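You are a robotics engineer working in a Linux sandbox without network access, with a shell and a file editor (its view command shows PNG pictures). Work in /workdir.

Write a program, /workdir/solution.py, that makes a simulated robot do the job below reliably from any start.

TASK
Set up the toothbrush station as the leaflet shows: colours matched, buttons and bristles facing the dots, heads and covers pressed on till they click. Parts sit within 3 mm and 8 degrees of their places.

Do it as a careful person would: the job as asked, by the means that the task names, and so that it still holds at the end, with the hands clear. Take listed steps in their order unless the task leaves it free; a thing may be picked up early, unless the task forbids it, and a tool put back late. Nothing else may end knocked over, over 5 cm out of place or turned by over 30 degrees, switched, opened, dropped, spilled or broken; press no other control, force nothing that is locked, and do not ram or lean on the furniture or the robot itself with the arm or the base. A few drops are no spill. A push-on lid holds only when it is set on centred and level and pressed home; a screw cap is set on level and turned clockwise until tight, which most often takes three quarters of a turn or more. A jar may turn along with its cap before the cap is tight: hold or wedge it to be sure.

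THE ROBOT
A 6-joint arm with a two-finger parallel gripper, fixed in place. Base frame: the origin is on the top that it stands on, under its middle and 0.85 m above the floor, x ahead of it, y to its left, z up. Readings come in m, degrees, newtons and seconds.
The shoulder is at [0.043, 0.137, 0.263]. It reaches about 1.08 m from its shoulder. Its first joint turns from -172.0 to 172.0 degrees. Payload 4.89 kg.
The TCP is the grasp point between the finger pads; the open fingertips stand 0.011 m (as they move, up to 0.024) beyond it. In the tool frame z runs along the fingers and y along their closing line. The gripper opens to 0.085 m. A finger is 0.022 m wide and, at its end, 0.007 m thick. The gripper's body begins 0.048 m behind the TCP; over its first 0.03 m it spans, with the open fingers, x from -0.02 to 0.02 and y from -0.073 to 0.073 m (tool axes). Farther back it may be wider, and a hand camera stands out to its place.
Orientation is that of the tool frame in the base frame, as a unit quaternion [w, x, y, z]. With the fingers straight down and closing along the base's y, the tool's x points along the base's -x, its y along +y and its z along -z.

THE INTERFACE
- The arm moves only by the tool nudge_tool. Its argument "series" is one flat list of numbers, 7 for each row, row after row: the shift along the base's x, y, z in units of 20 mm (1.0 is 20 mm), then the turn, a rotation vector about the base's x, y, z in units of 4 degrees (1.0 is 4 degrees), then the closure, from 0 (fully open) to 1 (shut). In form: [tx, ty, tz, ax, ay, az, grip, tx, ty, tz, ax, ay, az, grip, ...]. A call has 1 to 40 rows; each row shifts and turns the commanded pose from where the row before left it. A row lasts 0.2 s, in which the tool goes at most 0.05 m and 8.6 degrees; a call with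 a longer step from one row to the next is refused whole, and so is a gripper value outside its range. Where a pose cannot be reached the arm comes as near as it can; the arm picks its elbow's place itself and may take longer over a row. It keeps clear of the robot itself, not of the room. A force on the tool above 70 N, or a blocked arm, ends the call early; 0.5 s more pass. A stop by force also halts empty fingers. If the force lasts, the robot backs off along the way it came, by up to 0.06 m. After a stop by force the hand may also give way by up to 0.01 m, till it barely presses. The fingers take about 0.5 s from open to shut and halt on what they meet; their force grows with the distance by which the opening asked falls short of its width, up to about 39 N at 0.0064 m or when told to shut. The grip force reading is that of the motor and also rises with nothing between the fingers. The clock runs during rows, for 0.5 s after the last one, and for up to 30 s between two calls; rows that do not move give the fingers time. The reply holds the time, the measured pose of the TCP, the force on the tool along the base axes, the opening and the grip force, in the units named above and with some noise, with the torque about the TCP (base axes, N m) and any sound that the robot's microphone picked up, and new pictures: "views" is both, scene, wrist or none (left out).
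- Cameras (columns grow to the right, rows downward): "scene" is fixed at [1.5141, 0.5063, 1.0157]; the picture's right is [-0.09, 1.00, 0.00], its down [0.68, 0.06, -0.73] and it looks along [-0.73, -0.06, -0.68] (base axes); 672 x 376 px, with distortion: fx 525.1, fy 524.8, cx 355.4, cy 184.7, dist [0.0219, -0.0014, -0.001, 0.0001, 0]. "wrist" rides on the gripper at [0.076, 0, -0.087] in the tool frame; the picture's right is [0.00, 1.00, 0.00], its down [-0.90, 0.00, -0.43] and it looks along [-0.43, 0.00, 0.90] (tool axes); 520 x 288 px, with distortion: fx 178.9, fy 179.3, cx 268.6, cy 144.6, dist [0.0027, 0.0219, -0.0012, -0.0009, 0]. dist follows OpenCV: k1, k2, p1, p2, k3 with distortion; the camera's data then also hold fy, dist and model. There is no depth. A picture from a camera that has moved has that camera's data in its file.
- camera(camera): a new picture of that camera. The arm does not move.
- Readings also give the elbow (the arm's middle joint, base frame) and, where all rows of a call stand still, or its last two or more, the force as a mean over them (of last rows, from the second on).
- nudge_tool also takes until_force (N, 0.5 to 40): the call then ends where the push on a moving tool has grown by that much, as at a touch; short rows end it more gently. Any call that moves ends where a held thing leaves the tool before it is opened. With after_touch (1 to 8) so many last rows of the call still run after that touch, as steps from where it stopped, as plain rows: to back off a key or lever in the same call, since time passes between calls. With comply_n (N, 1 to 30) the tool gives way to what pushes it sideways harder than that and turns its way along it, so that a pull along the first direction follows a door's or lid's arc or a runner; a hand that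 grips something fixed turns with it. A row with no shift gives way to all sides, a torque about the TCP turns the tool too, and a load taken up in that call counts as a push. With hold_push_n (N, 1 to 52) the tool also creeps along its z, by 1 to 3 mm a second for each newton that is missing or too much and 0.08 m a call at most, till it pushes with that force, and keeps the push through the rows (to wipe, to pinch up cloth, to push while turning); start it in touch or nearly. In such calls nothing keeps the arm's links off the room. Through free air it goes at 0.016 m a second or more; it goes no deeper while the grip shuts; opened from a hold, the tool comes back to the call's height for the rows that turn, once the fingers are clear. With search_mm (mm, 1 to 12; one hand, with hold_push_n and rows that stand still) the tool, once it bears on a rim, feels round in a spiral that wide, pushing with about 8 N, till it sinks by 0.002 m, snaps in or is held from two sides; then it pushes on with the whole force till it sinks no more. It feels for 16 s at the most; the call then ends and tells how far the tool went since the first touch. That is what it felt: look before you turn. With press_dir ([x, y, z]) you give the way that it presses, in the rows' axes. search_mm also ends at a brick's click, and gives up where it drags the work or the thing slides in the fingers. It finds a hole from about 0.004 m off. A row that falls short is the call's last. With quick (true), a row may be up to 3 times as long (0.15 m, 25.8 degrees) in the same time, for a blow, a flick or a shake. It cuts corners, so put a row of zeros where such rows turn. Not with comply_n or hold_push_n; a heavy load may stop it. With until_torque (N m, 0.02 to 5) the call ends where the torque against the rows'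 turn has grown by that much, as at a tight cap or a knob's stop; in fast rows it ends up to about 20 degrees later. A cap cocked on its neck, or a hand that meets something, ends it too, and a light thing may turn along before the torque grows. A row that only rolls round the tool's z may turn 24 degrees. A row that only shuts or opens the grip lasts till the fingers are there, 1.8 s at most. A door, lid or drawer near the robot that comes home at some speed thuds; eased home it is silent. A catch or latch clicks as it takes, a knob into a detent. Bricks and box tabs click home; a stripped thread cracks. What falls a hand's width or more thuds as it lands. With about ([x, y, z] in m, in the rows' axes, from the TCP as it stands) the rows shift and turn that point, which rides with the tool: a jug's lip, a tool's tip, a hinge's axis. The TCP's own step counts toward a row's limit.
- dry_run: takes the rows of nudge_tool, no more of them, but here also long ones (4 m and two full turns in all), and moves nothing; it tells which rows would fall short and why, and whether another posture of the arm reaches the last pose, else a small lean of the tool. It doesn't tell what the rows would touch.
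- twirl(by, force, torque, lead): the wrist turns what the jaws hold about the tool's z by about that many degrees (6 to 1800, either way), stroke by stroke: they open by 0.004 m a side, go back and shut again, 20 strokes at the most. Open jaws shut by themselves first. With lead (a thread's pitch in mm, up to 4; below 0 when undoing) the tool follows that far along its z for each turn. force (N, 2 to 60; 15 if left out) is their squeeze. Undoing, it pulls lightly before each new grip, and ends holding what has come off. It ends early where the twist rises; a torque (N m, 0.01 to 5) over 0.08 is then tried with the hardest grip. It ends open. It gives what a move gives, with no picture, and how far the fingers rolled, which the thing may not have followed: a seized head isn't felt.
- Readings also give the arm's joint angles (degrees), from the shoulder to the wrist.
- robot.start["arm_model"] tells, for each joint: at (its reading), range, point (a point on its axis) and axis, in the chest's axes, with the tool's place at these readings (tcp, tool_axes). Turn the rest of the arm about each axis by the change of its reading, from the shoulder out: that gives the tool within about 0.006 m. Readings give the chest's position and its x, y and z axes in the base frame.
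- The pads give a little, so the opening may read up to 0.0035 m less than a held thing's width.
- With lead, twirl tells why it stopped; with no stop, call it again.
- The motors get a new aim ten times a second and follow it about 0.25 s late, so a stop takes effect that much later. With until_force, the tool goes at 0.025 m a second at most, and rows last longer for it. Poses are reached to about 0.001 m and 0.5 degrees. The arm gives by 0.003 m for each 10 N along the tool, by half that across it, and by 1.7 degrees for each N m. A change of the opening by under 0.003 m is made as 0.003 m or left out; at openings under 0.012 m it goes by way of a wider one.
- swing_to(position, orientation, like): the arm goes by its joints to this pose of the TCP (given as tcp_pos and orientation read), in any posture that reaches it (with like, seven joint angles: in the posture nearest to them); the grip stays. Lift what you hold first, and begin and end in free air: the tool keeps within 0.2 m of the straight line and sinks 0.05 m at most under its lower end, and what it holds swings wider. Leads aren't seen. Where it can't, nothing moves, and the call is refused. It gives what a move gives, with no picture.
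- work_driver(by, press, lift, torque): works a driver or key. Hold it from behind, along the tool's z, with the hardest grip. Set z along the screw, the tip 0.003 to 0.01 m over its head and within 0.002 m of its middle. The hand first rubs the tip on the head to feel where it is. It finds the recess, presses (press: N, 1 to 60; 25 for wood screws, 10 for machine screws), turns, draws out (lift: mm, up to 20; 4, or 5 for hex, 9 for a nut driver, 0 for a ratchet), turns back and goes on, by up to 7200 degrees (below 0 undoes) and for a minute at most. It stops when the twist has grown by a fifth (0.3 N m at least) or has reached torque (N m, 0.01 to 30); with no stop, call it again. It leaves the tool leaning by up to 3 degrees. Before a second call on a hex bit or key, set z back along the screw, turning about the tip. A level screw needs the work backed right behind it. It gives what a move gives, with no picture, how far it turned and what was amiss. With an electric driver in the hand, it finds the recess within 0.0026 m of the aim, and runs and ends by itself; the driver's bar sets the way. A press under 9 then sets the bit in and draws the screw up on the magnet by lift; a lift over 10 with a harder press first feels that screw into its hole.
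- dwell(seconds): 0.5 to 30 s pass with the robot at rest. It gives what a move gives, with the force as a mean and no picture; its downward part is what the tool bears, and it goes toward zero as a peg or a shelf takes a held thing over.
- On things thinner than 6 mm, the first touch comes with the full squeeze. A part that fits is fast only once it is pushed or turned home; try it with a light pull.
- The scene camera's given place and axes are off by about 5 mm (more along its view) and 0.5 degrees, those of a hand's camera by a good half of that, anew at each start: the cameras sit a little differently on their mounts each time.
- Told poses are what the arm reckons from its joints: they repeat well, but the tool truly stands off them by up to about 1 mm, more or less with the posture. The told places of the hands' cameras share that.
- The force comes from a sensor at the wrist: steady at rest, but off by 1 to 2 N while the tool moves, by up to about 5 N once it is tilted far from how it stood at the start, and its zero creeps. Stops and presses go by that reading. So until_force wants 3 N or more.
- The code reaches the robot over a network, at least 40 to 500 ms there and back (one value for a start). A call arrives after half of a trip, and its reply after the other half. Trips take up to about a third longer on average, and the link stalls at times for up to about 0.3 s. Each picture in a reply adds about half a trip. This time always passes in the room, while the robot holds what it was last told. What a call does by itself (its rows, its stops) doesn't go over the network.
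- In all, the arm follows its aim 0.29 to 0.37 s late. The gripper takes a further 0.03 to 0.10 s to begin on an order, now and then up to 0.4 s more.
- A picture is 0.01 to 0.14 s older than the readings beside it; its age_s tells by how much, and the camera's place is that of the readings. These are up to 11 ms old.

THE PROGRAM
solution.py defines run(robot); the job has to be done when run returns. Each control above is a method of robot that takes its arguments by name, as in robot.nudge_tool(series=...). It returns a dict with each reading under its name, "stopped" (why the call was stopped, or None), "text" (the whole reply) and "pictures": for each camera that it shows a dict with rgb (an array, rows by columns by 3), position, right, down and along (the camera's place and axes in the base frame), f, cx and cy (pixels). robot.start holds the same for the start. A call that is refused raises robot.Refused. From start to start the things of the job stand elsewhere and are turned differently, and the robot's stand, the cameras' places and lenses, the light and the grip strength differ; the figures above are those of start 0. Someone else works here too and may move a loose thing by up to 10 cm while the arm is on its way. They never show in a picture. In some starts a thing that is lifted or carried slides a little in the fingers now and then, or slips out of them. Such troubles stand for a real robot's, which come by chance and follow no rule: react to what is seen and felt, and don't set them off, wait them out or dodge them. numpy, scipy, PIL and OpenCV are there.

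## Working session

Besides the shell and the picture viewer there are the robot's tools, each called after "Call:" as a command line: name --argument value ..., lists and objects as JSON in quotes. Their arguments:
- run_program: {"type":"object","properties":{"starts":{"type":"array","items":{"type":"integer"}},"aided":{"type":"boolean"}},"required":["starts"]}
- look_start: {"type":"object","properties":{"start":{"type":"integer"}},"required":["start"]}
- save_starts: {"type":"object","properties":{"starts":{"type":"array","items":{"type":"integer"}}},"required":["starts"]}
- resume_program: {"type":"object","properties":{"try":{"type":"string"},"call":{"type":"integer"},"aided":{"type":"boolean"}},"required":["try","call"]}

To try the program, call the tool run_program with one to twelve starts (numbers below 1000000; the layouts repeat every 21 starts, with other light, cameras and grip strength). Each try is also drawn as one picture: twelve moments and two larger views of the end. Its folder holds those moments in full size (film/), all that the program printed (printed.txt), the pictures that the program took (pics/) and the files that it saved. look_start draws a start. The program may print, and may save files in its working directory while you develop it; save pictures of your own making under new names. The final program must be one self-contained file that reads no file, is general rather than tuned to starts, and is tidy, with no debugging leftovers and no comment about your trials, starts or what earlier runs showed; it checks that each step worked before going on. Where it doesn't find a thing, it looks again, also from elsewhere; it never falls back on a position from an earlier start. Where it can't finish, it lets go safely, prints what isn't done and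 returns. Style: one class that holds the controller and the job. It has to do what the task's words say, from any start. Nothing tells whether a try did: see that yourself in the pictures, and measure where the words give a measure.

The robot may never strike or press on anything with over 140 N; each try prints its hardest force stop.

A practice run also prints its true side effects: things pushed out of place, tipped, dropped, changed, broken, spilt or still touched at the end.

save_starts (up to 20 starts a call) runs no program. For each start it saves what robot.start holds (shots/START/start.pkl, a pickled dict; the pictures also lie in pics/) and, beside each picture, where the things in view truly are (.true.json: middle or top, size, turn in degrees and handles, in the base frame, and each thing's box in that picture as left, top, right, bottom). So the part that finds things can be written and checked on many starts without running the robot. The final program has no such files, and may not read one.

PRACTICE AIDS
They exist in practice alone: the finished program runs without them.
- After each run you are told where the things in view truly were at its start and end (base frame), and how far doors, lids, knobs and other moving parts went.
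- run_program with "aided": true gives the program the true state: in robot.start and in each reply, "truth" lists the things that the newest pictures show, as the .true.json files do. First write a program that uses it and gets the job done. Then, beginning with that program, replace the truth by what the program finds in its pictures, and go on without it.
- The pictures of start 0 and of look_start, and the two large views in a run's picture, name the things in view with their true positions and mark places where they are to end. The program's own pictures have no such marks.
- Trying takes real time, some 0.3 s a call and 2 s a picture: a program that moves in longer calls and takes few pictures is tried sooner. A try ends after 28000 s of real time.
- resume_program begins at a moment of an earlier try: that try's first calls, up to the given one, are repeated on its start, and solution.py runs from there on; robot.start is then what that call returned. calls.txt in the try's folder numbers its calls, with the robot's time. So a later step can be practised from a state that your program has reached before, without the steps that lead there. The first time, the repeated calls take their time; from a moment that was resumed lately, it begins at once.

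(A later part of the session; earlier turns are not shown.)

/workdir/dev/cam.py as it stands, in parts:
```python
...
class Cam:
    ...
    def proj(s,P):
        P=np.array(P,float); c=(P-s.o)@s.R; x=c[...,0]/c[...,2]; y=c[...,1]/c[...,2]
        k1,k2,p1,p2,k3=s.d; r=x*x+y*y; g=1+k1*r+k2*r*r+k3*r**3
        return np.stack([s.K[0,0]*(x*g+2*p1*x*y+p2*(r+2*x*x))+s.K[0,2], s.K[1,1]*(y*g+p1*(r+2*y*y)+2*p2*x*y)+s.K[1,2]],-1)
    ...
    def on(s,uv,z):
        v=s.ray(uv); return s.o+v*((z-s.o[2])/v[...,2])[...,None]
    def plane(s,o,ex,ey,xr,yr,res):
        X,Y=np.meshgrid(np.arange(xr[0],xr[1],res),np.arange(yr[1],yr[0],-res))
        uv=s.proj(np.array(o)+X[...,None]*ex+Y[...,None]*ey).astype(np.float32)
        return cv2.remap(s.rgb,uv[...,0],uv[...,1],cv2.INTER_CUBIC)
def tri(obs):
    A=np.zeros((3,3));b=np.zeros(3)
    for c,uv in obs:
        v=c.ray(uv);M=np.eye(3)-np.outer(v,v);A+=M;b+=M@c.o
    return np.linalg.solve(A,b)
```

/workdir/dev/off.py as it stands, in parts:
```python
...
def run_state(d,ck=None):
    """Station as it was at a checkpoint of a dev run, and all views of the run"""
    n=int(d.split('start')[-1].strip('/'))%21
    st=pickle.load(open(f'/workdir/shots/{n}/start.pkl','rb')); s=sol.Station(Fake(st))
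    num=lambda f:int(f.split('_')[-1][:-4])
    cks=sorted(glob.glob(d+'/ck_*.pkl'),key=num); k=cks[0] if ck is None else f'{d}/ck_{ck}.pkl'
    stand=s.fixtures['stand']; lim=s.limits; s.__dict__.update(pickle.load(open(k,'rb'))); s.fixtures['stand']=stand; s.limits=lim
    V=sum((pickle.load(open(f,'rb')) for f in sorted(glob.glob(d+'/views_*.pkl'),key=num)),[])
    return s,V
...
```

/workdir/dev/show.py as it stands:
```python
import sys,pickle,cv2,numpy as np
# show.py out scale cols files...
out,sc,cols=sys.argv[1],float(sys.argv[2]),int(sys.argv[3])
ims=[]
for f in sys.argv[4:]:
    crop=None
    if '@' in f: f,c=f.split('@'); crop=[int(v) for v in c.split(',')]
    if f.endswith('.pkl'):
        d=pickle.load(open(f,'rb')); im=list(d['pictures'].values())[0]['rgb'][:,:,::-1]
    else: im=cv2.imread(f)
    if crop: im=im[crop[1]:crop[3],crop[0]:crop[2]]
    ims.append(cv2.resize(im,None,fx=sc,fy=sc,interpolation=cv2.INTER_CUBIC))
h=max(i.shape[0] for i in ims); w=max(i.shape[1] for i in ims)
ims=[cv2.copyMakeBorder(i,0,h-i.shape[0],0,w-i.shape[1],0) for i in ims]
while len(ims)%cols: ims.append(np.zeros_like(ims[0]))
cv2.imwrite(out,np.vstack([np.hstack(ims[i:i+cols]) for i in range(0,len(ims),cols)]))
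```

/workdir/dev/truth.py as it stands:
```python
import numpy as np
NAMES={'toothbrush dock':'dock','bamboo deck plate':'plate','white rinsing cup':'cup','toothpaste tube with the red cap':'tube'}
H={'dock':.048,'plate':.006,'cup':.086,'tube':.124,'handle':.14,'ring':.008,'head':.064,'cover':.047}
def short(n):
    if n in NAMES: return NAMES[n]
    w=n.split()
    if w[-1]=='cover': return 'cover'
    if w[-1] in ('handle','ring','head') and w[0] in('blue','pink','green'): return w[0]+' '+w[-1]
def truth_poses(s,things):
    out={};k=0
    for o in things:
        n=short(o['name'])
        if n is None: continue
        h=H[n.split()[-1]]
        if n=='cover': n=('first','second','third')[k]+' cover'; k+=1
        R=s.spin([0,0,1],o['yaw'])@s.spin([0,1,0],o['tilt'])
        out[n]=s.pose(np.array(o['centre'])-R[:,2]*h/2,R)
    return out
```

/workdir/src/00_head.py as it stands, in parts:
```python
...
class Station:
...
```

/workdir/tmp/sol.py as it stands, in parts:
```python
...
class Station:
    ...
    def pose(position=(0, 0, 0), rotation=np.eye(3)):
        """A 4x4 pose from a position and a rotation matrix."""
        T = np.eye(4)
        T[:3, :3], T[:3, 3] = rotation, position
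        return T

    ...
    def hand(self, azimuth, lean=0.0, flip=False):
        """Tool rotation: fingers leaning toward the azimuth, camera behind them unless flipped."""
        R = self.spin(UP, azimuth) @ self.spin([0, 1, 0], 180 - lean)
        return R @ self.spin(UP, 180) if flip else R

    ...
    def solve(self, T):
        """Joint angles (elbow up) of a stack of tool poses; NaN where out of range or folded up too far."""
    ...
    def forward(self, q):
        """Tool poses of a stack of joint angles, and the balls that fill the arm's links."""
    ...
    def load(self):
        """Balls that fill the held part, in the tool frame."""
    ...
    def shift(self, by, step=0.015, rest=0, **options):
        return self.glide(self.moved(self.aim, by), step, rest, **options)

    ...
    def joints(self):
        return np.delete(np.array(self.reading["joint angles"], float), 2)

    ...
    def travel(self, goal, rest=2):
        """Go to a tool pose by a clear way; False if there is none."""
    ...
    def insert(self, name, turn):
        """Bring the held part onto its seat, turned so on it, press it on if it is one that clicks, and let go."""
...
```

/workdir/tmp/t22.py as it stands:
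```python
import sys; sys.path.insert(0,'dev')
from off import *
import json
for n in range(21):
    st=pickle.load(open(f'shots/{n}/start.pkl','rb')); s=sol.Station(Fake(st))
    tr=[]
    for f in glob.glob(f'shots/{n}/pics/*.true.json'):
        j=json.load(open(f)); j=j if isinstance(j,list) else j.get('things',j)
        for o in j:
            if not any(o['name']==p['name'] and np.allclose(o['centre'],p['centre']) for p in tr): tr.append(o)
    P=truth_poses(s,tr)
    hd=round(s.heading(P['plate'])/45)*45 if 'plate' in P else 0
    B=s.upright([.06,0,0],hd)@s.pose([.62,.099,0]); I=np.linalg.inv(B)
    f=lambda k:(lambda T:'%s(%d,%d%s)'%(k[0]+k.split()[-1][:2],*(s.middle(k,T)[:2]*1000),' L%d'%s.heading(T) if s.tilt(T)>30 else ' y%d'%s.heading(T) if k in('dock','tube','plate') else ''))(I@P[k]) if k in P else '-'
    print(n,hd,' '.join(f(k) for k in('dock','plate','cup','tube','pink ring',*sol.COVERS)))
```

```bash
cd /workdir && ls runs | tail -30; for n in 4 5 7; do echo == $n; grep -n "out of reach" runs/017_start$n/calls.log | cut -c1-420 | head -5; done; head -c 1200 runs/017_start7/calls.txt; ls runs/017_start7
```

```text
009_start13
009_start14
009_start3
009_start5
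009_start6
009_start8
010_start0
010_start1
011_start1
012_start0
012_start1
013_start1
014_start0
014_start1
014_start10
014_start2
015_start10
016_start10
017_start0
017_start10
017_start12
017_start13
017_start14
017_start2
017_start3
017_start4
017_start5
017_start6
017_start7
017_start8
== 4
145:145 375.9 13  [0.2622, -0.2346, 0.1305] F [-2.0, 2.4, -0.5]  g 0.0851 0.0  ["out of reach, approached as far as the arm can: row 6 (row 6: the arm would meet the robot's body; short by 0.004 m and 6.0 degrees)"]
151:151 385.6 12  [0.2631, -0.2348, 0.1315] F [-2.3, 2.5, -0.9]  g 0.0851 0.1  ["out of reach, approached as far as the arm can: row 5 (row 5: the arm would meet the robot's body; short by 0.004 m and 5.0 degrees)"]
157:157 395.2 12  [0.2637, -0.2337, 0.1318] F [-1.5, 2.5, -1.2]  g 0.0851 0.0  ["out of reach, approached as far as the arm can: row 5 (row 5: the arm would meet the robot's body; short by 0.005 m and 5.0 degrees)"]
163:163 404.8 12  [0.2624, -0.2355, 0.1318] F [-1.8, 2.5, -1.0]  g 0.0851 0.1  ["out of reach, approached as far as the arm can: row 5 (row 5: the arm would meet the robot's body; short by 0.004 m and 5.0 degrees)"]
169:169 414.4 12  [0.2636, -0.2348, 0.1318] F [-2.1, 2.4, -1.1]  g 0.0851 0.0  ["out of reach, approached as far as the arm can: row 5 (row 5: the arm would meet the robot's body; short by 0.004 m and 5.0 degrees)"]
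== 5
257:257 571.9 25  [0.1655, -0.3512, 0.1839] F [1.6, 0.7, 0.5]  g 0.0851 0.1  ["out of reach, approached as far as the arm can: row 17 (row 17: the arm would meet the robot's body; short by 0.005 m and 2.0 degrees)"]
259:259 574.6 3 {'until_force': 10} [0.1661, -0.3508, 0.2048] F [0.9, 0.3, -0.1]  g 0.0851 0.1  ["out of reach, approached as far as the arm can: row 2 (row 2: the arm would meet the robot's body; short by 0.006 m and 0.0 degrees)"]
298:298 669.8 28  [0.2459, -0.3118, 0.1264] F [2.5, 0.8, 1.1]  g 0.0851 0.0  ["out of reach, approached as far as the arm can: row 20 (row 20: the arm would meet the robot's body; short by 0.001 m and 5.0 degrees)"]
300:300 671.9 3 {'until_force': 10} [0.2457, -0.3116, 0.1265] F [2.4, 0.6, 0.9]  g 0.0851 0.1  ["out of reach, approached as far as the arm can: row 1 (row 1: the arm would meet the robot's body; short by 0.013 m and 0.0 degrees)"]
329:329 748.9 32  [0.2444, -0.3112, 0.1324] F [2.1, 1.0, 1.6]  g 0.0851 0.1  ["out of reach, approached as far as the arm can: row 20 (row 20: the arm would meet the robot's body; short by 0.001 m and 7.0 degrees)"]
== 7
10:10 25.3 40  [0.1086, -0.3439, 0.1888] F [-2.0, -0.9, 0.2]  g 0.0851 0.1  ["out of reach, approached as far as the arm can: row 27 (row 27: the arm would meet the robot's body; short by 0.014 m and 7.0 degrees)"]
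1 1.1 s nudge_tool
2 4.9 s nudge_tool
3 5.1 s camera
4 10.7 s nudge_tool
5 11.0 s camera
6 14.3 s nudge_tool
7 14.5 s camera
8 18.7 s nudge_tool
9 18.9 s camera
10 25.3 s nudge_tool
11 25.5 s camera
12 25.8 s camera
calls.log
calls.txt
ck_10.pkl
dev.log
film
film.png
pics
printed.txt
solution.py
views_10.pkl
```

```bash
cd /workdir && cat runs/017_start7/dev.log | head -30; cat runs/017_start7/calls.log | cut -c1-330 | tail -12; python - <<'E'
import pickle,numpy as np
np.set_printoptions(precision=3,suppress=True,linewidth=170)
for n in (0,4,5,7):
    st=pickle.load(open(f'shots/{n}/start.pkl','rb')); m=st['arm_model']
    print(n,st['tcp_pos'],st['joint angles'],st['elbow'],st['chest position'])
    if n==0:
        for k,v in m.items(): print(k,np.array(v) if k!='frame' else v)
        print(st['text'][:3000])
E
```

```text
[10 25s] == ck end
[12 25s] VERDICT ppla 282.9/-178!! | ccup 402.1!! | ttub 477.3/-178!! | bhan 309.2/-175!! | phan 179.6/-175!! | ghan 254.8/-175!! | brin 274.1!! | prin 344.2!! | grin 232.3!! | bhea 396.7/-175!! | phea 275.5/-175!! | ghea 171.1/-175!! | fcov 219.6!! | scov 264.3!! | tcov 314.8!!
1 1.1 2  [0.2153, -0.6097, 0.3601] F [0.0, 0.1, -0.3]  g 0.0851 0.0  
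2 4.9 15  [0.3453, -0.4147, 0.4499] F [0.6, 0.5, -0.2] [0.64, 0.51, -0.17] g 0.0851 0.1  
3 cam
4 10.7 17  [0.3982, -0.2691, 0.2259] F [-1.6, -0.8, 0.3] [-1.48, -0.81, 0.23] g 0.0851 0.0  
5 cam
6 14.3 12  [0.2434, -0.2087, 0.226] F [-1.2, -0.8, 0.2] [-1.51, -0.71, 0.09] g 0.0851 0.0  
7 cam
8 18.7 16  [0.5098, -0.3502, 0.1864] F [-2.6, -1.7, 1.0] [-2.06, -1.77, 0.81] g 0.0851 0.0  
9 cam
10 25.3 40  [0.1086, -0.3439, 0.1888] F [-2.0, -0.9, 0.2]  g 0.0851 0.1  ["out of reach, approached as far as the arm can: row 27 (row 27: the arm would meet the robot's body; short by 0.014 m and 7.0 degrees)"]
11 cam
12 cam
0 [0.5538, 0.197, 0.255] [7.1, 9.3, 0.0, 108.9, 118.2, 90.0, 7.2] [0.1269, 0.0159, 0.6818] [-0.0001, -0.0002, 0.263]
at [  7.14   9.33   0.   108.89 118.24  89.99   7.16]
range [[-170.  170.]
 [ -95.  112.]
 [   0.    0.]
 [   2.  164.]
 [ -66.  273.]
 [-170.  170.]
 [-175.  175.]]
point [[0.06  0.    0.   ]
 [0.043 0.137 0.   ]
 [0.043 0.137 0.   ]
 [0.128 0.015 0.419]
 [0.47  0.059 0.234]
 [0.454 0.184 0.234]
 [0.554 0.197 0.134]]
axis [[ 0.     0.     1.   ]
 [-0.124  0.992  0.   ]
 [ 0.     0.     0.   ]
 [-0.124  0.992  0.   ]
 [ 0.124 -0.992  0.   ]
 [-0.992 -0.124 -0.   ]
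 [ 0.     0.    -1.   ]]
slides [False False False False False False False]
tcp [ 0.554  0.197 -0.008]
tool_axes [[-1.  0. -0.]
 [ 0.  1.  0.]
 [ 0.  0. -1.]]
time_s: 0.0
tcp_pos: [0.5538, 0.197, 0.255]
orientation: [0.0, 0.0, 1.0, 0.0]
ft_force: [0.0, 0.0, 0.0]
ft_torque: [0.0, 0.0, 0.0]
finger_gap: 0.0851
finger_force: 0.1
joint angles: [7.1, 9.3, 0.0, 108.9, 118.2, 90.0, 7.2]
elbow: [0.1269, 0.0159, 0.6818]
chest position: [-0.0001, -0.0002, 0.263]
chest axes: [[1.0, 0.0, 0.0], [0.0, 1.0, 0.0], [0.0, 0.0, 1.0]]
4 [0.3514, -0.3563, 0.326] [-67.6, -4.5, 0.0, 112.1, 107.7, 90.0, -67.7] [0.0541, 0.0339, 0.6871] [0.0, 0.0, 0.2628]
5 [0.1743, -0.5206, 0.2567] [-92.2, 9.4, 0.0, 108.5, 117.9, 90.0, -92.2] [0.0639, -0.0699, 0.682] [0.0001, 0.0001, 0.2631]
7 [0.2152, -0.6099, 0.3406] [-88.0, 18.1, 0.0, 84.3, 102.4, 90.0, -88.1] [0.0719, -0.132, 0.6669] [-0.0, 0.0001, 0.2629]
```

```bash
cd /workdir && cat > tmp/t40.py <<'E'
import sys; sys.path.insert(0,'dev')
from off import *
for d in ('runs/017_start7','runs/017_start4','runs/017_start5'):
    num=lambda f:int(f.split('_')[-1][:-4])
    for k in sorted(glob.glob(d+'/ck_*.pkl'),key=num)[-1:]:
        D=pickle.load(open(k,'rb')); r=D['reading']; print(k,r['tcp_pos'],r['joint angles'],r['elbow'],r['text'][-200:].replace('\n','|'))
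E
python tmp/t40.py; cat runs/017_start7/printed.txt; tail -5 runs/017_start4/dev.log; ls runs/017_start4/pics | tail -3; cat runs/017_start4/pics/$(ls runs/017_start4/pics | grep json | tail -1)
```

```text
runs/017_start7/ck_10.pkl [0.1086, -0.3439, 0.1888] [-108.0, -2.4, 0.0, 129.8, 108.9, 85.6, 44.6] [0.0719, 0.0148, 0.688] ody; short by 0.014 m and 7.0 degrees)|joints allow a turn about the tool's z of: [130.0, -220.0]|chest position: [-0.0, 0.0001, 0.2629]|chest axes: [[1.0, 0.0, 0.0], [0.0, 1.0, 0.0], [0.0, 0.0, 1.0]]
runs/017_start4/ck_182.pkl [0.3736, -0.4456, 0.4] [-69.2, 5.4, 0.0, 90.9, 95.9, 89.9, -113.8] [0.0809, -0.035, 0.6859] .9, -113.8]|elbow: [0.0809, -0.035, 0.6859]|joints allow a turn about the tool's z of: [280.0, -60.0]|chest position: [0.0, 0.0, 0.2628]|chest axes: [[1.0, 0.0, 0.0], [0.0, 1.0, 0.0], [0.0, 0.0, 1.0]]
runs/017_start5/ck_346.pkl [0.3411, -0.4932, 0.3997] [-74.0, 8.3, 0.0, 87.9, 96.3, 89.9, -120.5] [0.0841, -0.0571, 0.6842] 0.5]|elbow: [0.0841, -0.0571, 0.6842]|joints allow a turn about the tool's z of: [290.0, -50.0]|chest position: [0.0001, 0.0001, 0.2631]|chest axes: [[1.0, 0.0, 0.0], [0.0, 1.0, 0.0], [0.0, 0.0, 1.0]]
Stopped: the arm was stopped on its way: out of reach
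Not done: plate, cup, tube, blue handle, pink handle, green handle, blue ring, pink ring, green ring, blue head, pink head, green head, first cover, second cover, third cover
ppla 282.9/-178!! | ccup 402.1!! | ttub 477.3/-178!! | bhan 309.2/-175!! | phan 179.6/-175!! | ghan 254.8/-175!! | brin 274.1!! | prin 344.2!! | grin 232.3!! | bhea 396.7/-175!! | phea 275.5/-175!! | ghea 171.1/-175!! | fcov 219.6!! | scov 264.3!! | tcov 314.8!!
notes [] cpu 2
[169 414s] SETBACK the arm was stopped on its way: out of reach []
[175 424s] SETBACK the arm was stopped on its way: out of reach []
[181 435s] SETBACK the arm was stopped on its way: out of reach []
[182 440s] == ck end
[184 440s] VERDICT ppla 0.0/0 | ccup 1.0 | ttub 0.3/0 | bhan 278.1/-2!! | phan 270.2/-2!! | ghan 456.5/-2!! | brin 212.4!! | prin 395.2!! | grin 388.0!! | bhea 347.4/-2!! | phea 339.5/-2!! | ghea 331.5/-2!! | fcov 266.7 t180!! | scov 228.5 t180!! | tcov 202.3 t180!!
215_scene.png
216_wrist.json
216_wrist.png
{"position": [0.3199, -0.4999, 0.4863], "right": [-0.7024, 0.7118, 0.0075], "down": [0.6431, 0.6299, 0.4355], "along": [0.3052, 0.3107, -0.9002], "f": 178.9, "cx": 268.6, "cy": 144.6, "fy": 179.3, "dist": [0.0027, 0.0219, -0.0012, -0.0009, 0], "model": "radial", "age_s": 0.038}
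```

View /workdir/runs/017_start7/film.png

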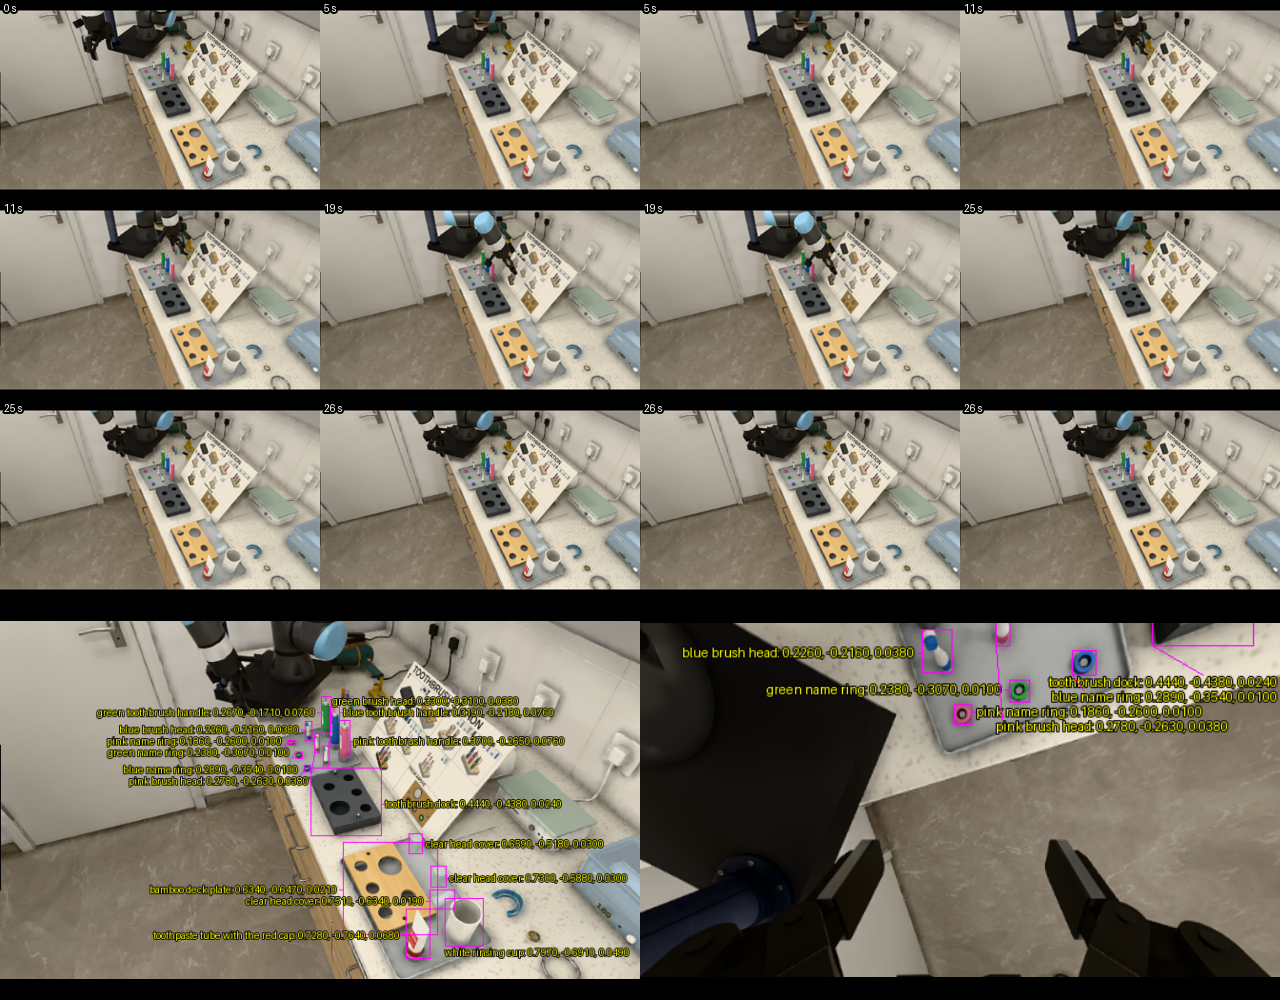

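```bash
cd /workdir && ls runs/017_start7/film runs/017_start7/pics; python dev/show.py tmp/a.png 1.5 2 runs/017_start7/pics/*_wrist.png 2>&1 | tail -1; cat dev/cam.py
```

```text
runs/017_start7/film:
00_0s.png
01_5s.png
02_5s.png
03_11s.png
04_11s.png
05_19s.png
06_19s.png
07_25s.png
08_25s.png
09_26s.png
10_26s.png
11_26s.png

runs/017_start7/pics:
000_scene.json
000_scene.png
000_wrist.json
000_wrist.png
003_wrist.json
003_wrist.png
007_wrist.json
007_wrist.png
009_wrist.json
009_wrist.png
012_wrist.json
012_wrist.png
015_scene.json
015_scene.png
016_wrist.json
016_wrist.png
import numpy as np, pickle, cv2, json
class Cam:
    def __init__(s,p):
        if isinstance(p,str):
            if p.endswith('.pkl'): p=list(pickle.load(open(p,'rb'))['pictures'].values())[0]
            else:
                d=json.load(open(p.replace('.png','.json'))); d['rgb']=cv2.imread(p)[:,:,::-1].copy(); p=d
        s.rgb=p['rgb']; s.o=np.array(p['position'],float)
        s.R=np.array([p['right'],p['down'],p['along']],float).T
        s.K=np.array([[p['f'],0,p['cx']],[0,p.get('fy',p['f']),p['cy']],[0,0,1.]]); s.d=np.array(p.get('dist',[0]*5),float)
    def proj(s,P):
        P=np.array(P,float); c=(P-s.o)@s.R; x=c[...,0]/c[...,2]; y=c[...,1]/c[...,2]
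        k1,k2,p1,p2,k3=s.d; r=x*x+y*y; g=1+k1*r+k2*r*r+k3*r**3
        return np.stack([s.K[0,0]*(x*g+2*p1*x*y+p2*(r+2*x*x))+s.K[0,2], s.K[1,1]*(y*g+p1*(r+2*y*y)+2*p2*x*y)+s.K[1,2]],-1)
    def ray(s,uv):
        uv=np.array(uv,float); n=cv2.undistortPointsIter(uv.reshape(-1,1,2),s.K,s.d,None,None,(3,30,1e-9)).reshape(-1,2)
        v=np.c_[n,np.ones(len(n))]@s.R.T
        return (v/np.linalg.norm(v,axis=1)[:,None]).reshape(uv.shape[:-1]+(3,))
    def on(s,uv,z):
        v=s.ray(uv); return s.o+v*((z-s.o[2])/v[...,2])[...,None]
    def plane(s,o,ex,ey,xr,yr,res):
        X,Y=np.meshgrid(np.arange(xr[0],xr[1],res),np.arange(yr[1],yr[0],-res))
        uv=s.proj(np.array(o)+X[...,None]*ex+Y[...,None]*ey).astype(np.float32)
        return cv2.remap(s.rgb,uv[...,0],uv[...,1],cv2.INTER_CUBIC)
def tri(obs):
    A=np.zeros((3,3));b=np.zeros(3)
    for c,uv in obs:
        v=c.ray(uv);M=np.eye(3)-np.outer(v,v);A+=M;b+=M@c.o
    return np.linalg.solve(A,b)
```

View /workdir/tmp/a.png

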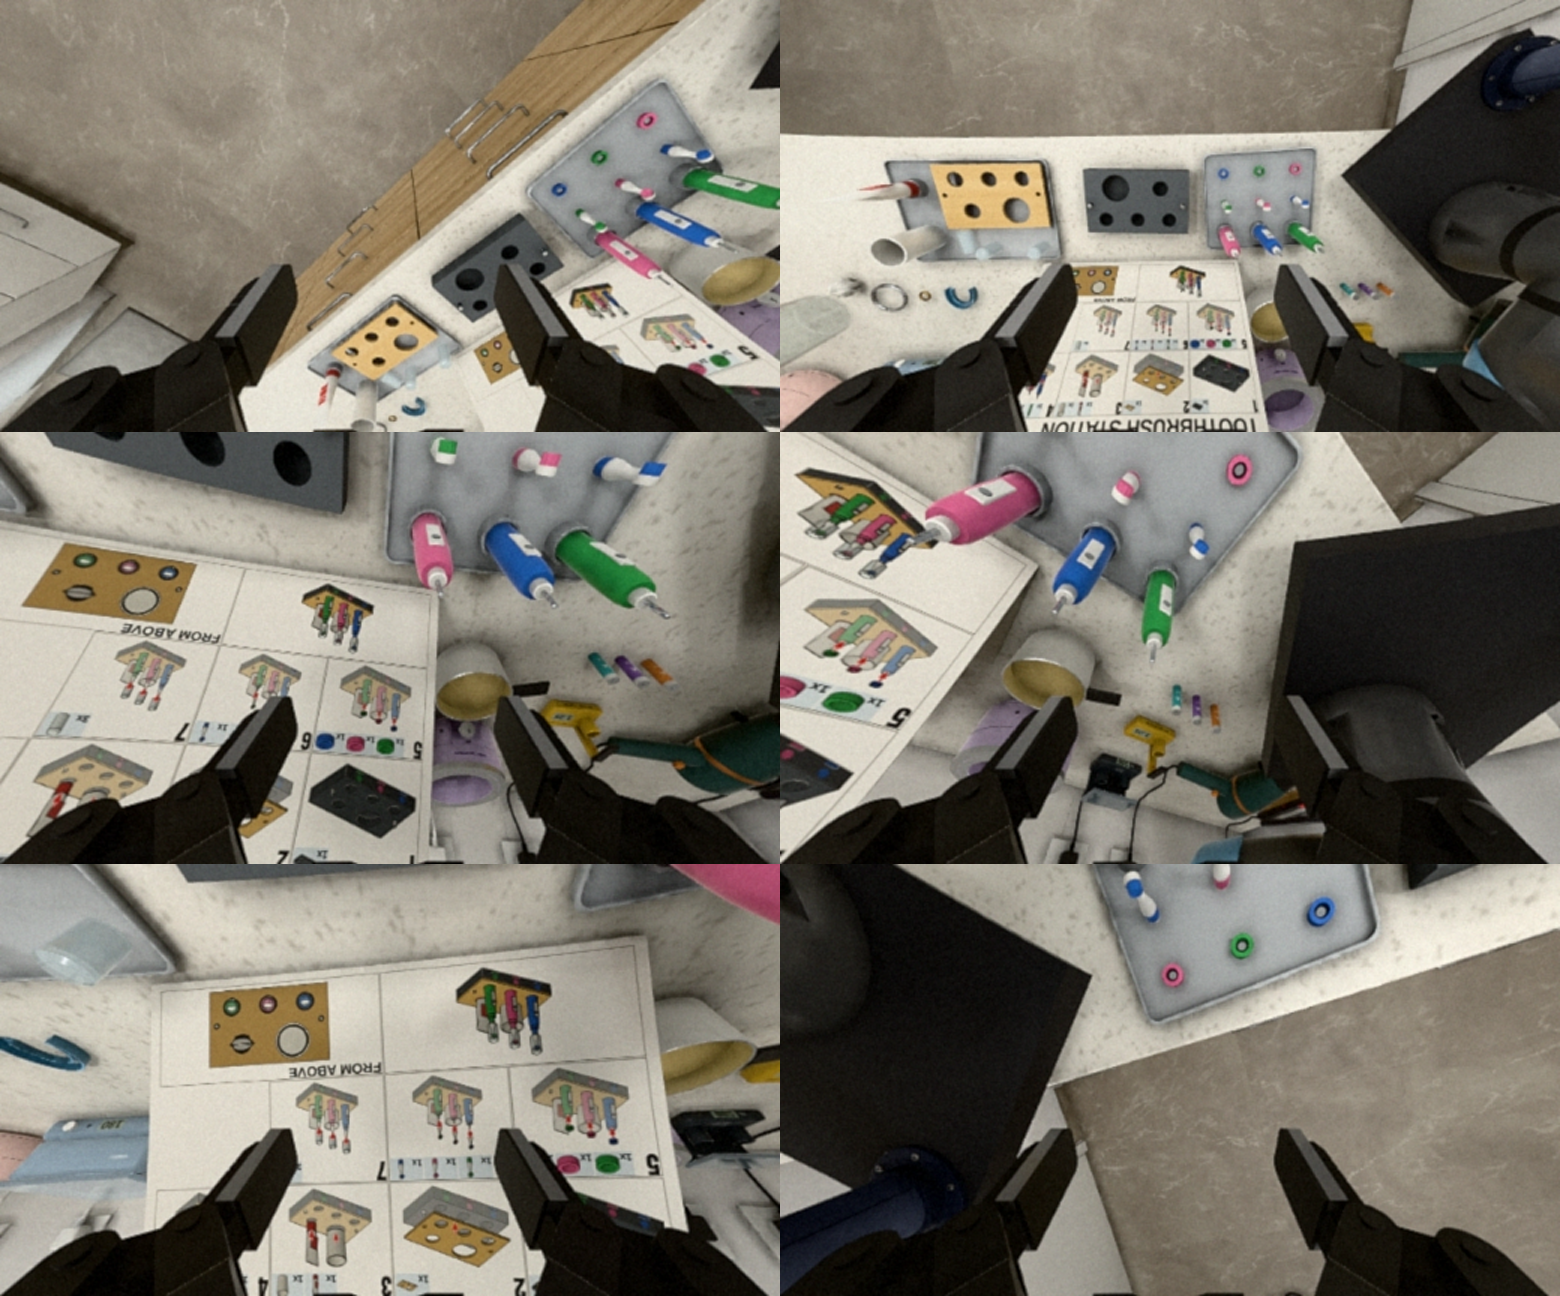

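```bash
cd /workdir && cat > tmp/t41.py <<'E'
import sys; sys.path.insert(0,'dev')
from cam import *
np.set_printoptions(precision=3,suppress=True)
a=Cam('runs/017_start7/pics/003_wrist.png'); b=Cam('runs/017_start7/pics/016_wrist.png')
print('post',tri([(a,(493,48)),(b,(92,222))]))
print('corner',tri([(a,((1343-780)/1.5,175/1.5)),(b,((1090-780)/1.5,(977-864)/1.5))]))
for z in (0.03,0.05): print(a.on(np.array([[493,48.],[472,48],[375,116],[468,200]]),z))
from off import *
s,V=run_state('runs/017_start7')
q=np.array([[-108.0, -2.4, 129.8, 108.9, 85.6, 44.6]])
T,B,r=s.forward(q); print(T[0]); print(np.c_[B[0],r])
E
python tmp/t41.py; python dev/show.py tmp/a.png 2 2 runs/017_start7/film/00_0s.png@100,0,450,200 runs/017_start7/film/07_25s.png@100,0,450,200 shots/4/pics/000_scene.png@100,0,450,200 shots/5/pics/000_scene.png@100,0,450,200
```

```text
post [-0.068 -0.185  0.128]
corner [ 0.15  -0.216  0.079]
[[-0.157 -0.127  0.03 ]
 [-0.127 -0.162  0.03 ]
 [ 0.134 -0.195  0.03 ]
 [ 0.1    0.226  0.03 ]]
[[-0.139 -0.139  0.05 ]
 [-0.111 -0.173  0.05 ]
 [ 0.14  -0.205  0.05 ]
 [ 0.108  0.2    0.05 ]]
[[ 0.8692  0.4641  0.1707  0.1087]
 [ 0.4096 -0.8691  0.2772 -0.3438]
 [ 0.277  -0.171  -0.9455  0.189 ]
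 [ 0.      0.      0.      1.    ]]
[[ 0.1874 -0.0414  0.263   0.06  ]
 [ 0.1882 -0.039   0.3237  0.06  ]
 [ 0.189  -0.0366  0.3843  0.06  ]
 [ 0.1898 -0.0341  0.445   0.06  ]
 [ 0.1906 -0.0317  0.5057  0.06  ]
 [ 0.1913 -0.0293  0.5663  0.06  ]
 [ 0.1921 -0.0269  0.627   0.06  ]
 [ 0.1929 -0.0245  0.6876  0.06  ]
 [ 0.1929 -0.0245  0.6876  0.065 ]
 [ 0.1292 -0.0038  0.6876  0.065 ]
 [ 0.0655  0.0169  0.6876  0.065 ]
 [ 0.0655  0.0169  0.6876  0.047 ]
 [ 0.0548 -0.016   0.6612  0.047 ]
 [ 0.0441 -0.0489  0.6347  0.047 ]
 [ 0.0334 -0.0818  0.6083  0.047 ]
 [ 0.0227 -0.1147  0.5818  0.047 ]
 [ 0.012  -0.1476  0.5554  0.047 ]
 [ 0.0013 -0.1805  0.5289  0.047 ]
 [-0.0093 -0.2134  0.5025  0.047 ]
 [-0.02   -0.2463  0.476   0.047 ]
 [-0.0307 -0.2792  0.4496  0.047 ]
 [-0.0545 -0.2715  0.4496  0.044 ]
 [-0.0167 -0.2838  0.4496  0.044 ]
 [ 0.0211 -0.2961  0.4496  0.044 ]
 [ 0.0589 -0.3083  0.4496  0.044 ]
 [ 0.0967 -0.3206  0.4496  0.044 ]
 [ 0.104  -0.2981  0.4575  0.044 ]
 [ 0.0918 -0.3357  0.4443  0.044 ]
 [ 0.0796 -0.3733  0.431   0.044 ]
 [ 0.0674 -0.4109  0.4178  0.044 ]]
```

View /workdir/tmp/a.png

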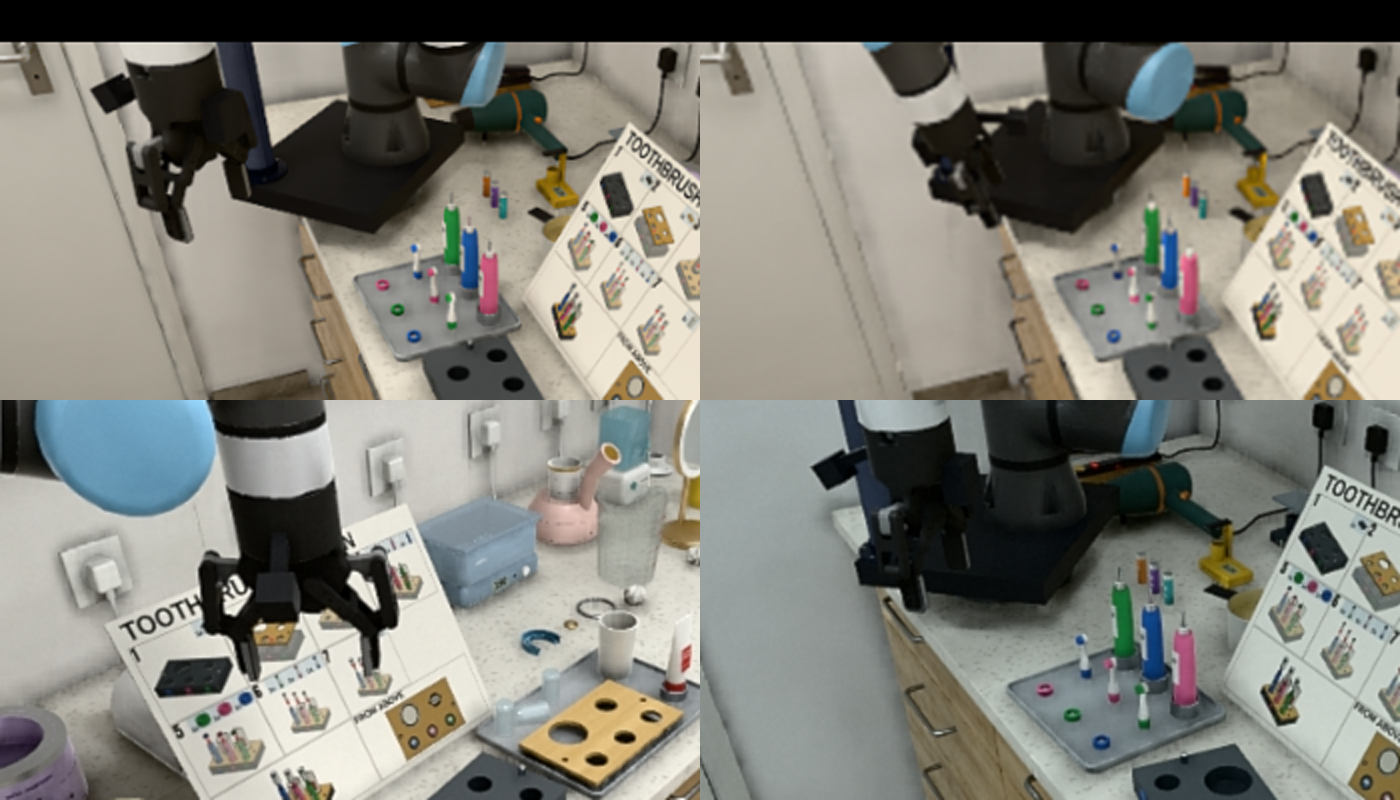

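```bash
cd /workdir && cat > tmp/t42.py <<'E'
import sys,glob; sys.path.insert(0,'dev')
from cam import *
import numpy as np
ims=[]
for n in (0,2,3,4,5,7,12,13):
    best=None
    for f in sorted(glob.glob(f'runs/017_start{n}/pics/*_wrist.png'))[:8]:
        c=Cam(f); P=np.array([[x,y,.1] for x in(-.16,0,.16) for y in(-.22,0,.22)]); uv=c.proj(P); d=(P-c.o)@c.R[:,2]
        k=((uv>0).all(1)&(uv<[520,288]).all(1)&(d>.05)).sum()
        if best is None or k>best[0]: best=k,c,f
    c=best[1]; im=c.plane([0,0,.1],np.array([1.,0,0]),np.array([0,1.,0]),(-.3,.3),(-.3,.3),.0015)
    im=np.clip((im/255.)**.5*255,0,255).astype(np.uint8)
    for k in range(-2,3):
        p=int(200+k*.1/.0015); im[p,::6]=(255,0,0); im[::6,p]=(255,0,0)
    ims.append(im); print(n,best[0],best[2])
cv2.imwrite('tmp/a.png',np.vstack([np.hstack(ims[:4]),np.hstack(ims[4:])])[:,:,::-1])
E
python tmp/t42.py
```

```text
0 5 runs/017_start0/pics/004_wrist.png
2 3 runs/017_start2/pics/014_wrist.png
3 4 runs/017_start3/pics/004_wrist.png
4 3 runs/017_start4/pics/015_wrist.png
5 5 runs/017_start5/pics/004_wrist.png
7 6 runs/017_start7/pics/009_wrist.png
12 5 runs/017_start12/pics/004_wrist.png
13 3 runs/017_start13/pics/004_wrist.png
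```

View /workdir/tmp/a.png

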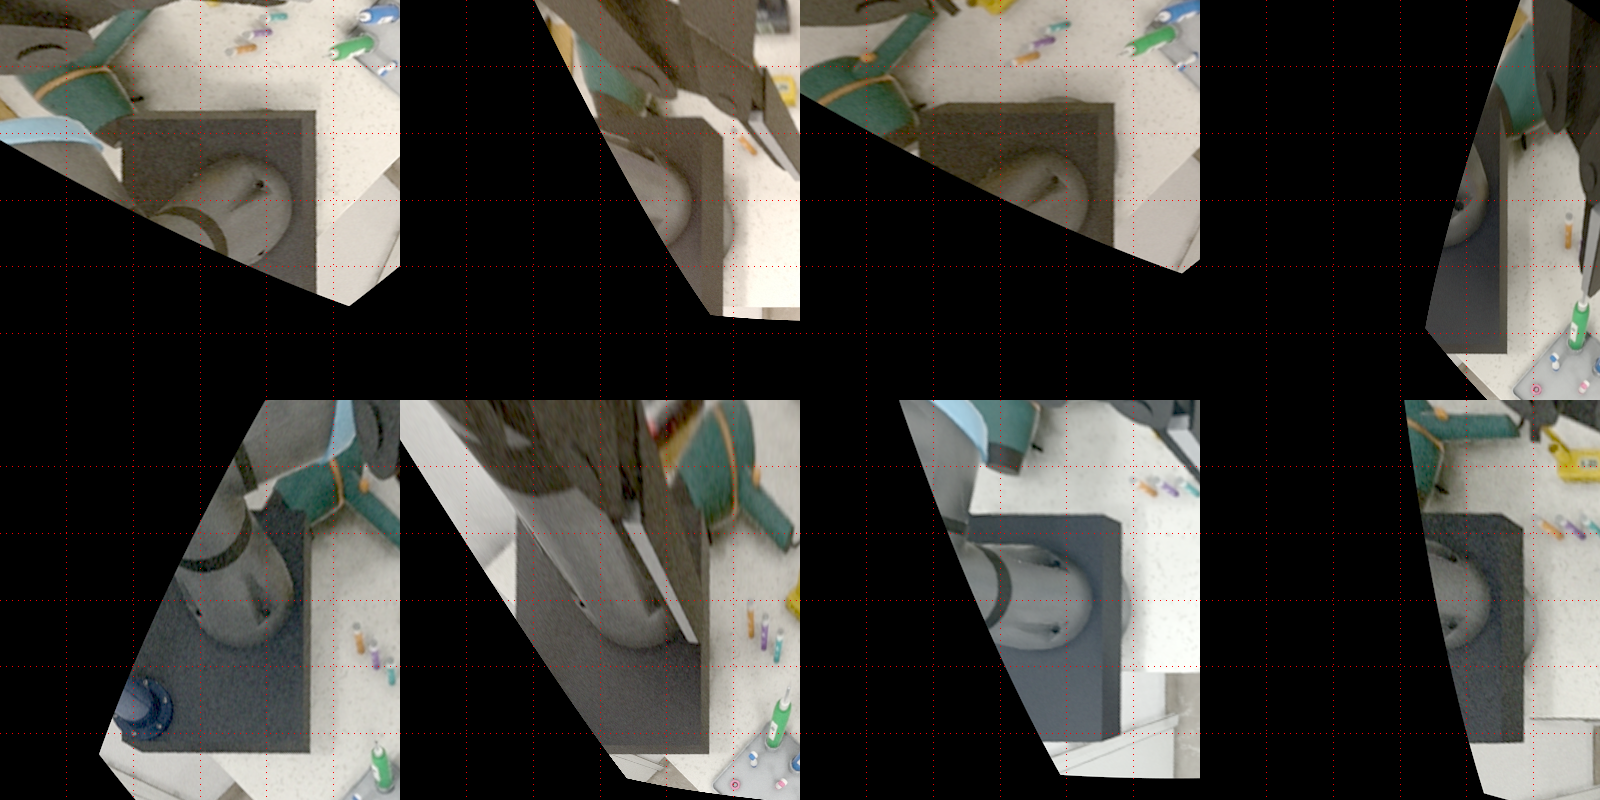

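```bash
cd /workdir && cat dev/foot_dry.py; cat build.sh; cat dev/truth.py; python tmp/t22.py 2>/dev/null | head -60
```

```text
import sys,pickle; sys.path.insert(0,'/workdir/dev')
from devtools import *
def run(robot):
    s=Station(robot); s.shift([0,0,.06]); s.travel(s.pose([.5,-.1,.3],s.hand(0)))
    def dry(path):
        rows=[];aim=s.aim
        for T in path:
            rows+=[*((T[:3,3]-aim[:3,3])/.02),*(Rotation.from_matrix(T[:3,:3]@aim[:3,:3].T).as_rotvec(degrees=True)/4),0]; aim=T
        return robot.dry_run(series=[float(v) for v in rows])
    rng=np.random.default_rng(1); out=[]; s.limits[2]=12,175
    while len(out)<220:
        R=s.hand(rng.uniform(0,360),rng.choice([0,15,30,45]),rng.random()<.5); y=rng.uniform(-.2,.15); z=rng.choice([.02,.1,.15,.25])
        line=[s.pose([x,y,z],R) for x in np.arange(.52,.2,-.01)]; q=s.solve(np.array(line))
        n=np.argmax(np.isnan(q).any(1)) if np.isnan(q).any() else len(q)
        if n<8 or np.ptp(q[:n,5])>120: continue
        pre=list(s.forward(np.linspace(s.joints(),q[0],7))[0][1:])
        t=dry(pre+line[:n])['text']; out.append((q[:n],t))
    pickle.dump(out,open('dry.pkl','wb'))
#!/bin/bash
cd /workdir; cat src/*.py ${1:-dev/foot_final.py} > solution.py; python3 -c "import ast;ast.parse(open('solution.py').read())"; wc -l solution.py
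import numpy as np
NAMES={'toothbrush dock':'dock','bamboo deck plate':'plate','white rinsing cup':'cup','toothpaste tube with the red cap':'tube'}
H={'dock':.048,'plate':.006,'cup':.086,'tube':.124,'handle':.14,'ring':.008,'head':.064,'cover':.047}
def short(n):
    if n in NAMES: return NAMES[n]
    w=n.split()
    if w[-1]=='cover': return 'cover'
    if w[-1] in ('handle','ring','head') and w[0] in('blue','pink','green'): return w[0]+' '+w[-1]
def truth_poses(s,things):
    out={};k=0
    for o in things:
        n=short(o['name'])
        if n is None: continue
        h=H[n.split()[-1]]
        if n=='cover': n=('first','second','third')[k]+' cover'; k+=1
        R=s.spin([0,0,1],o['yaw'])@s.spin([0,1,0],o['tilt'])
        out[n]=s.pose(np.array(o['centre'])-R[:,2]*h/2,R)
    return out
0 45 ddo(7,-86 y8) ppl(275,-138 y0) ccu(422,-55) ttu(425,-155 y0) pri(-344,-161) fco(202,-28) sco(252,-28) tco(302,-28)
1 0 ddo(0,-153 y97) ppl(246,-174 y2) ccu(324,-61) ttu(407,-128 y-127) pri(-327,-190) fco(168,-67) sco(218,-65) tco(268,-63)
2 0 ddo(11,-172 y-161) ppl(262,-163 y-2) ccu(412,-84) ttu(412,-184 y-2) pri(-349,-201) fco(175,-56 L-91) sco(336,-52 L171) tco(293,-54)
3 45 ddo(-32,-82 y-11) ppl(229,-129 y2) ccu(371,-38) ttu(195,-26 y37) pri(-352,-163) fco(139,-28 L-101) sco(253,-17 L50) tco(311,39 L-5)
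4 -45 ddo(31,-143 y7) ppl(275,-147 y0) ccu(422,-64) ttu(425,-164 y0) pri(-341,-192) fco(203,-38) sco(244,-48 L148) tco(302,-38)
5 -45 ddo(41,-198 y-9) ppl(275,-197 y0) ccu(422,-114) ttu(425,-214 y0) pri(-299,-242) fco(202,-88) sco(354,-106 L-76) tco(279,-82 L171)
6 0 ddo(-14,-149 y-134) ppl(245,-163 y0) ccu(391,-78) ttu(395,-178 y0) pri(-343,-192) fco(171,-54) sco(427,-4 L177) tco(267,3 L91)
7 -45 ddo(-38,-137 y178) ppl(243,-150 y0) ccu(389,-66) ttu(392,-166 y0) pri(-347,-193) fco(169,-41) sco(316,-58 L-82) tco(269,-41)
8 0 ddo(27,-149 y-89) ppl(266,-168 y1) ccu(424,-93) ttu(416,-182 y1) pri(-356,-200) fco(191,-59) sco(354,-5 L-179) tco(291,-58)
9 0 ddo(0,-145 y-10) ppl(277,-169 y0) ccu(428,-60) ttu(427,-127 y-169) pri(-331,-189) fco(204,-59) sco(254,-59) tco(304,-59)
10 0 ddo(-19,-145 y136) ppl(235,-167 y-4) ccu(388,-95) ttu(383,-195 y-4) pri(-359,-187) fco(170,-53) sco(242,-61 L173) tco(295,-57 L161)
11 0 ddo(1,-121 y19) ppl(278,-168 y4) ccu(433,-50) ttu(428,-175 y4) pri(-349,-199) fco(340,-70 L-169) sco(208,-63 L15) tco(263,-57 L-88)
12 0 ddo(5,-96 y-109) ppl(259,-126 y-1) ccu(407,-45) ttu(409,-145 y-1) pri(-336,-141) fco(188,-16) sco(422,58 L94) tco(288,-17)
13 0 ddo(-4,-118 y13) ppl(248,-179 y1) ccu(394,-93) ttu(403,-227 y112) pri(-357,-198) fco(175,-68 L-86) sco(333,-83 L-66) tco(233,-65 L56)
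14 0 ddo(53,-156 y-103) ppl(258,-156 y0) ccu(405,-72) ttu(408,-172 y0) pri(-327,-205) fco(315,116 L-43) sco(235,-46) tco(285,-46)
15 0 ddo(5,-180 y-175) ppl(248,-174 y-1) ccu(396,-93) ttu(414,-164 y129) pri(-320,-207) fco(176,-64) sco(227,-80 L-87) tco(276,-65)
16 0 ddo(-40,-152 y105) ppl(275,-162 y1) ccu(436,-77) ttu(426,-175 y1) pri(-327,-201) fco(200,-54) sco(250,-53) tco(300,-52)
17 45 ddo(-38,-105 y3) ppl(244,-127 y1) ccu(388,-38) ttu(395,-137 y1) pri(-352,-160) fco(167,-21) sco(314,-26 L17) tco(266,-16)
18 0 ddo(7,-140 y-156) ppl(268,-167 y2) ccu(427,-88) ttu(419,-177 y2) pri(-329,-200) fco(191,-60) sco(241,-58) tco(306,-51 L-106)
19 0 ddo(-15,-149 y-63) ppl(276,-176 y1) ccu(421,-88) ttu(407,-161 y98) pri(-351,-200) fco(201,-68) sco(251,-67) tco(301,-66)
20 0 ddo(-39,-134 y77) ppl(261,-169 y2) ccu(405,-82) ttu(411,-182 y2) pri(-338,-194) fco(185,-63) sco(235,-62) tco(285,-60)
```

```bash
cd /workdir && cat > dev/foot_dry.py <<'E'
import sys,pickle; sys.path.insert(0,'/workdir/dev')
from devtools import *
def run(robot):
    s=Station(robot); s.shift([0,0,.06]); s.travel(s.pose([.45,-.3,.35],s.hand(0)))
    def dry(path):
        rows=[];aim=s.aim
        for T in path:
            rows+=[*((T[:3,3]-aim[:3,3])/.02),*(Rotation.from_matrix(T[:3,:3]@aim[:3,:3].T).as_rotvec(degrees=True)/4),0]; aim=T
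        return robot.dry_run(series=[float(v) for v in rows])
    rng=np.random.default_rng(1); out=[]
    while len(out)<600:
        R=s.hand(rng.uniform(0,360),rng.choice([0,15,30,45,60]),rng.random()<.5)
        a=np.radians(rng.uniform(-80,60) if rng.random()<.4 else rng.uniform(-80,-25)); r=rng.uniform(.25,.55); z=rng.choice([.02,.07,.12,.18,.25,.35])
        q=s.solve(s.pose([r*np.cos(a),r*np.sin(a),z],R)[None])[0]
        if np.isnan(q).any(): continue
        Q=s.joints()+(q-s.joints())*(1-np.linspace(1,0,41)[1:,None]**1.6)
        try: t=dry(list(s.forward(Q)[0]))['text']
        except robot.Refused as e: t='refused '+str(e)
        out.append((Q,t))
    pickle.dump(out,open('dry.pkl','wb'))
E
./build.sh dev/foot_dry.py
```

```text
1495 solution.py
```

Call:
run_program --starts '[7]' --aided true

```text
start 7: the program ran to its end; ended at 142 s after 602 calls; force stops 0; side effects: none; picture: runs/018_start7/film.png
truly, at the start (base frame, m): toothbrush dock middle [0.444, -0.438, 0.024], turned 133.0 degrees; bamboo deck plate middle [0.634, -0.647, 0.021], turned -45.0 degrees; blue toothbrush handle middle [0.319, -0.218, 0.076], turned -42.0 degrees; blue name ring middle [0.289, -0.354, 0.01], turned -42.0 degrees; pink toothbrush handle middle [0.37, -0.265, 0.076], turned -42.0 degrees; pink name ring middle [0.186, -0.26, 0.01], turned -42.0 degrees; green toothbrush handle middle [0.267, -0.171, 0.076], turned -42.0 degrees; green name ring middle [0.238, -0.307, 0.01], turned -42.0 degrees; white rinsing cup middle [0.797, -0.691, 0.049], turned -45.0 degrees; toothpaste tube with the red cap middle [0.728, -0.764, 0.068], turned -45.0 degrees; blue brush head middle [0.226, -0.216, 0.038], turned -42.0 degrees;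 clear head cover middle [0.659, -0.518, 0.03], turned -45.0 degrees; pink brush head middle [0.278, -0.263, 0.038], turned -42.0 degrees; clear head cover middle [0.751, -0.634, 0.019], turned -127.0 degrees; green brush head middle [0.33, -0.31, 0.038], turned -42.0 degrees; clear head cover middle [0.73, -0.588, 0.03], turned -45.0 degrees
truly, at the end (base frame, m): toothbrush dock middle [0.444, -0.438, 0.024], turned 133.0 degrees; bamboo deck plate middle [0.634, -0.647, 0.021], turned -45.0 degrees; blue toothbrush handle middle [0.319, -0.218, 0.076], turned -42.0 degrees; blue name ring middle [0.289, -0.354, 0.01], turned -42.0 degrees; pink toothbrush handle middle [0.37, -0.265, 0.076], turned -42.0 degrees; pink name ring middle [0.186, -0.26, 0.01], turned -42.0 degrees; green toothbrush handle middle [0.267, -0.171, 0.076], turned -42.0 degrees; green name ring middle [0.238, -0.307, 0.01], turned -42.0 degrees; white rinsing cup middle [0.797, -0.691, 0.049], turned -45.0 degrees; toothpaste tube with the red cap middle [0.728, -0.764, 0.068], turned -45.0 degrees; blue brush head middle [0.226, -0.216, 0.038], turned -42.0 degrees; clear head cover middle [0.659, -0.518, 0.03], turned -45.0 degrees; pink brush head middle [0.278, -0.263, 0.038], turned -42.0 degrees; clear head cover middle [0.751, -0.634, 0.019], turned -127.0 degrees; green brush head middle [0.33, -0.31, 0.038], turned -42.0 degrees; clear head cover middle [0.73, -0.588, 0.03], turned -45.0 degrees
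```

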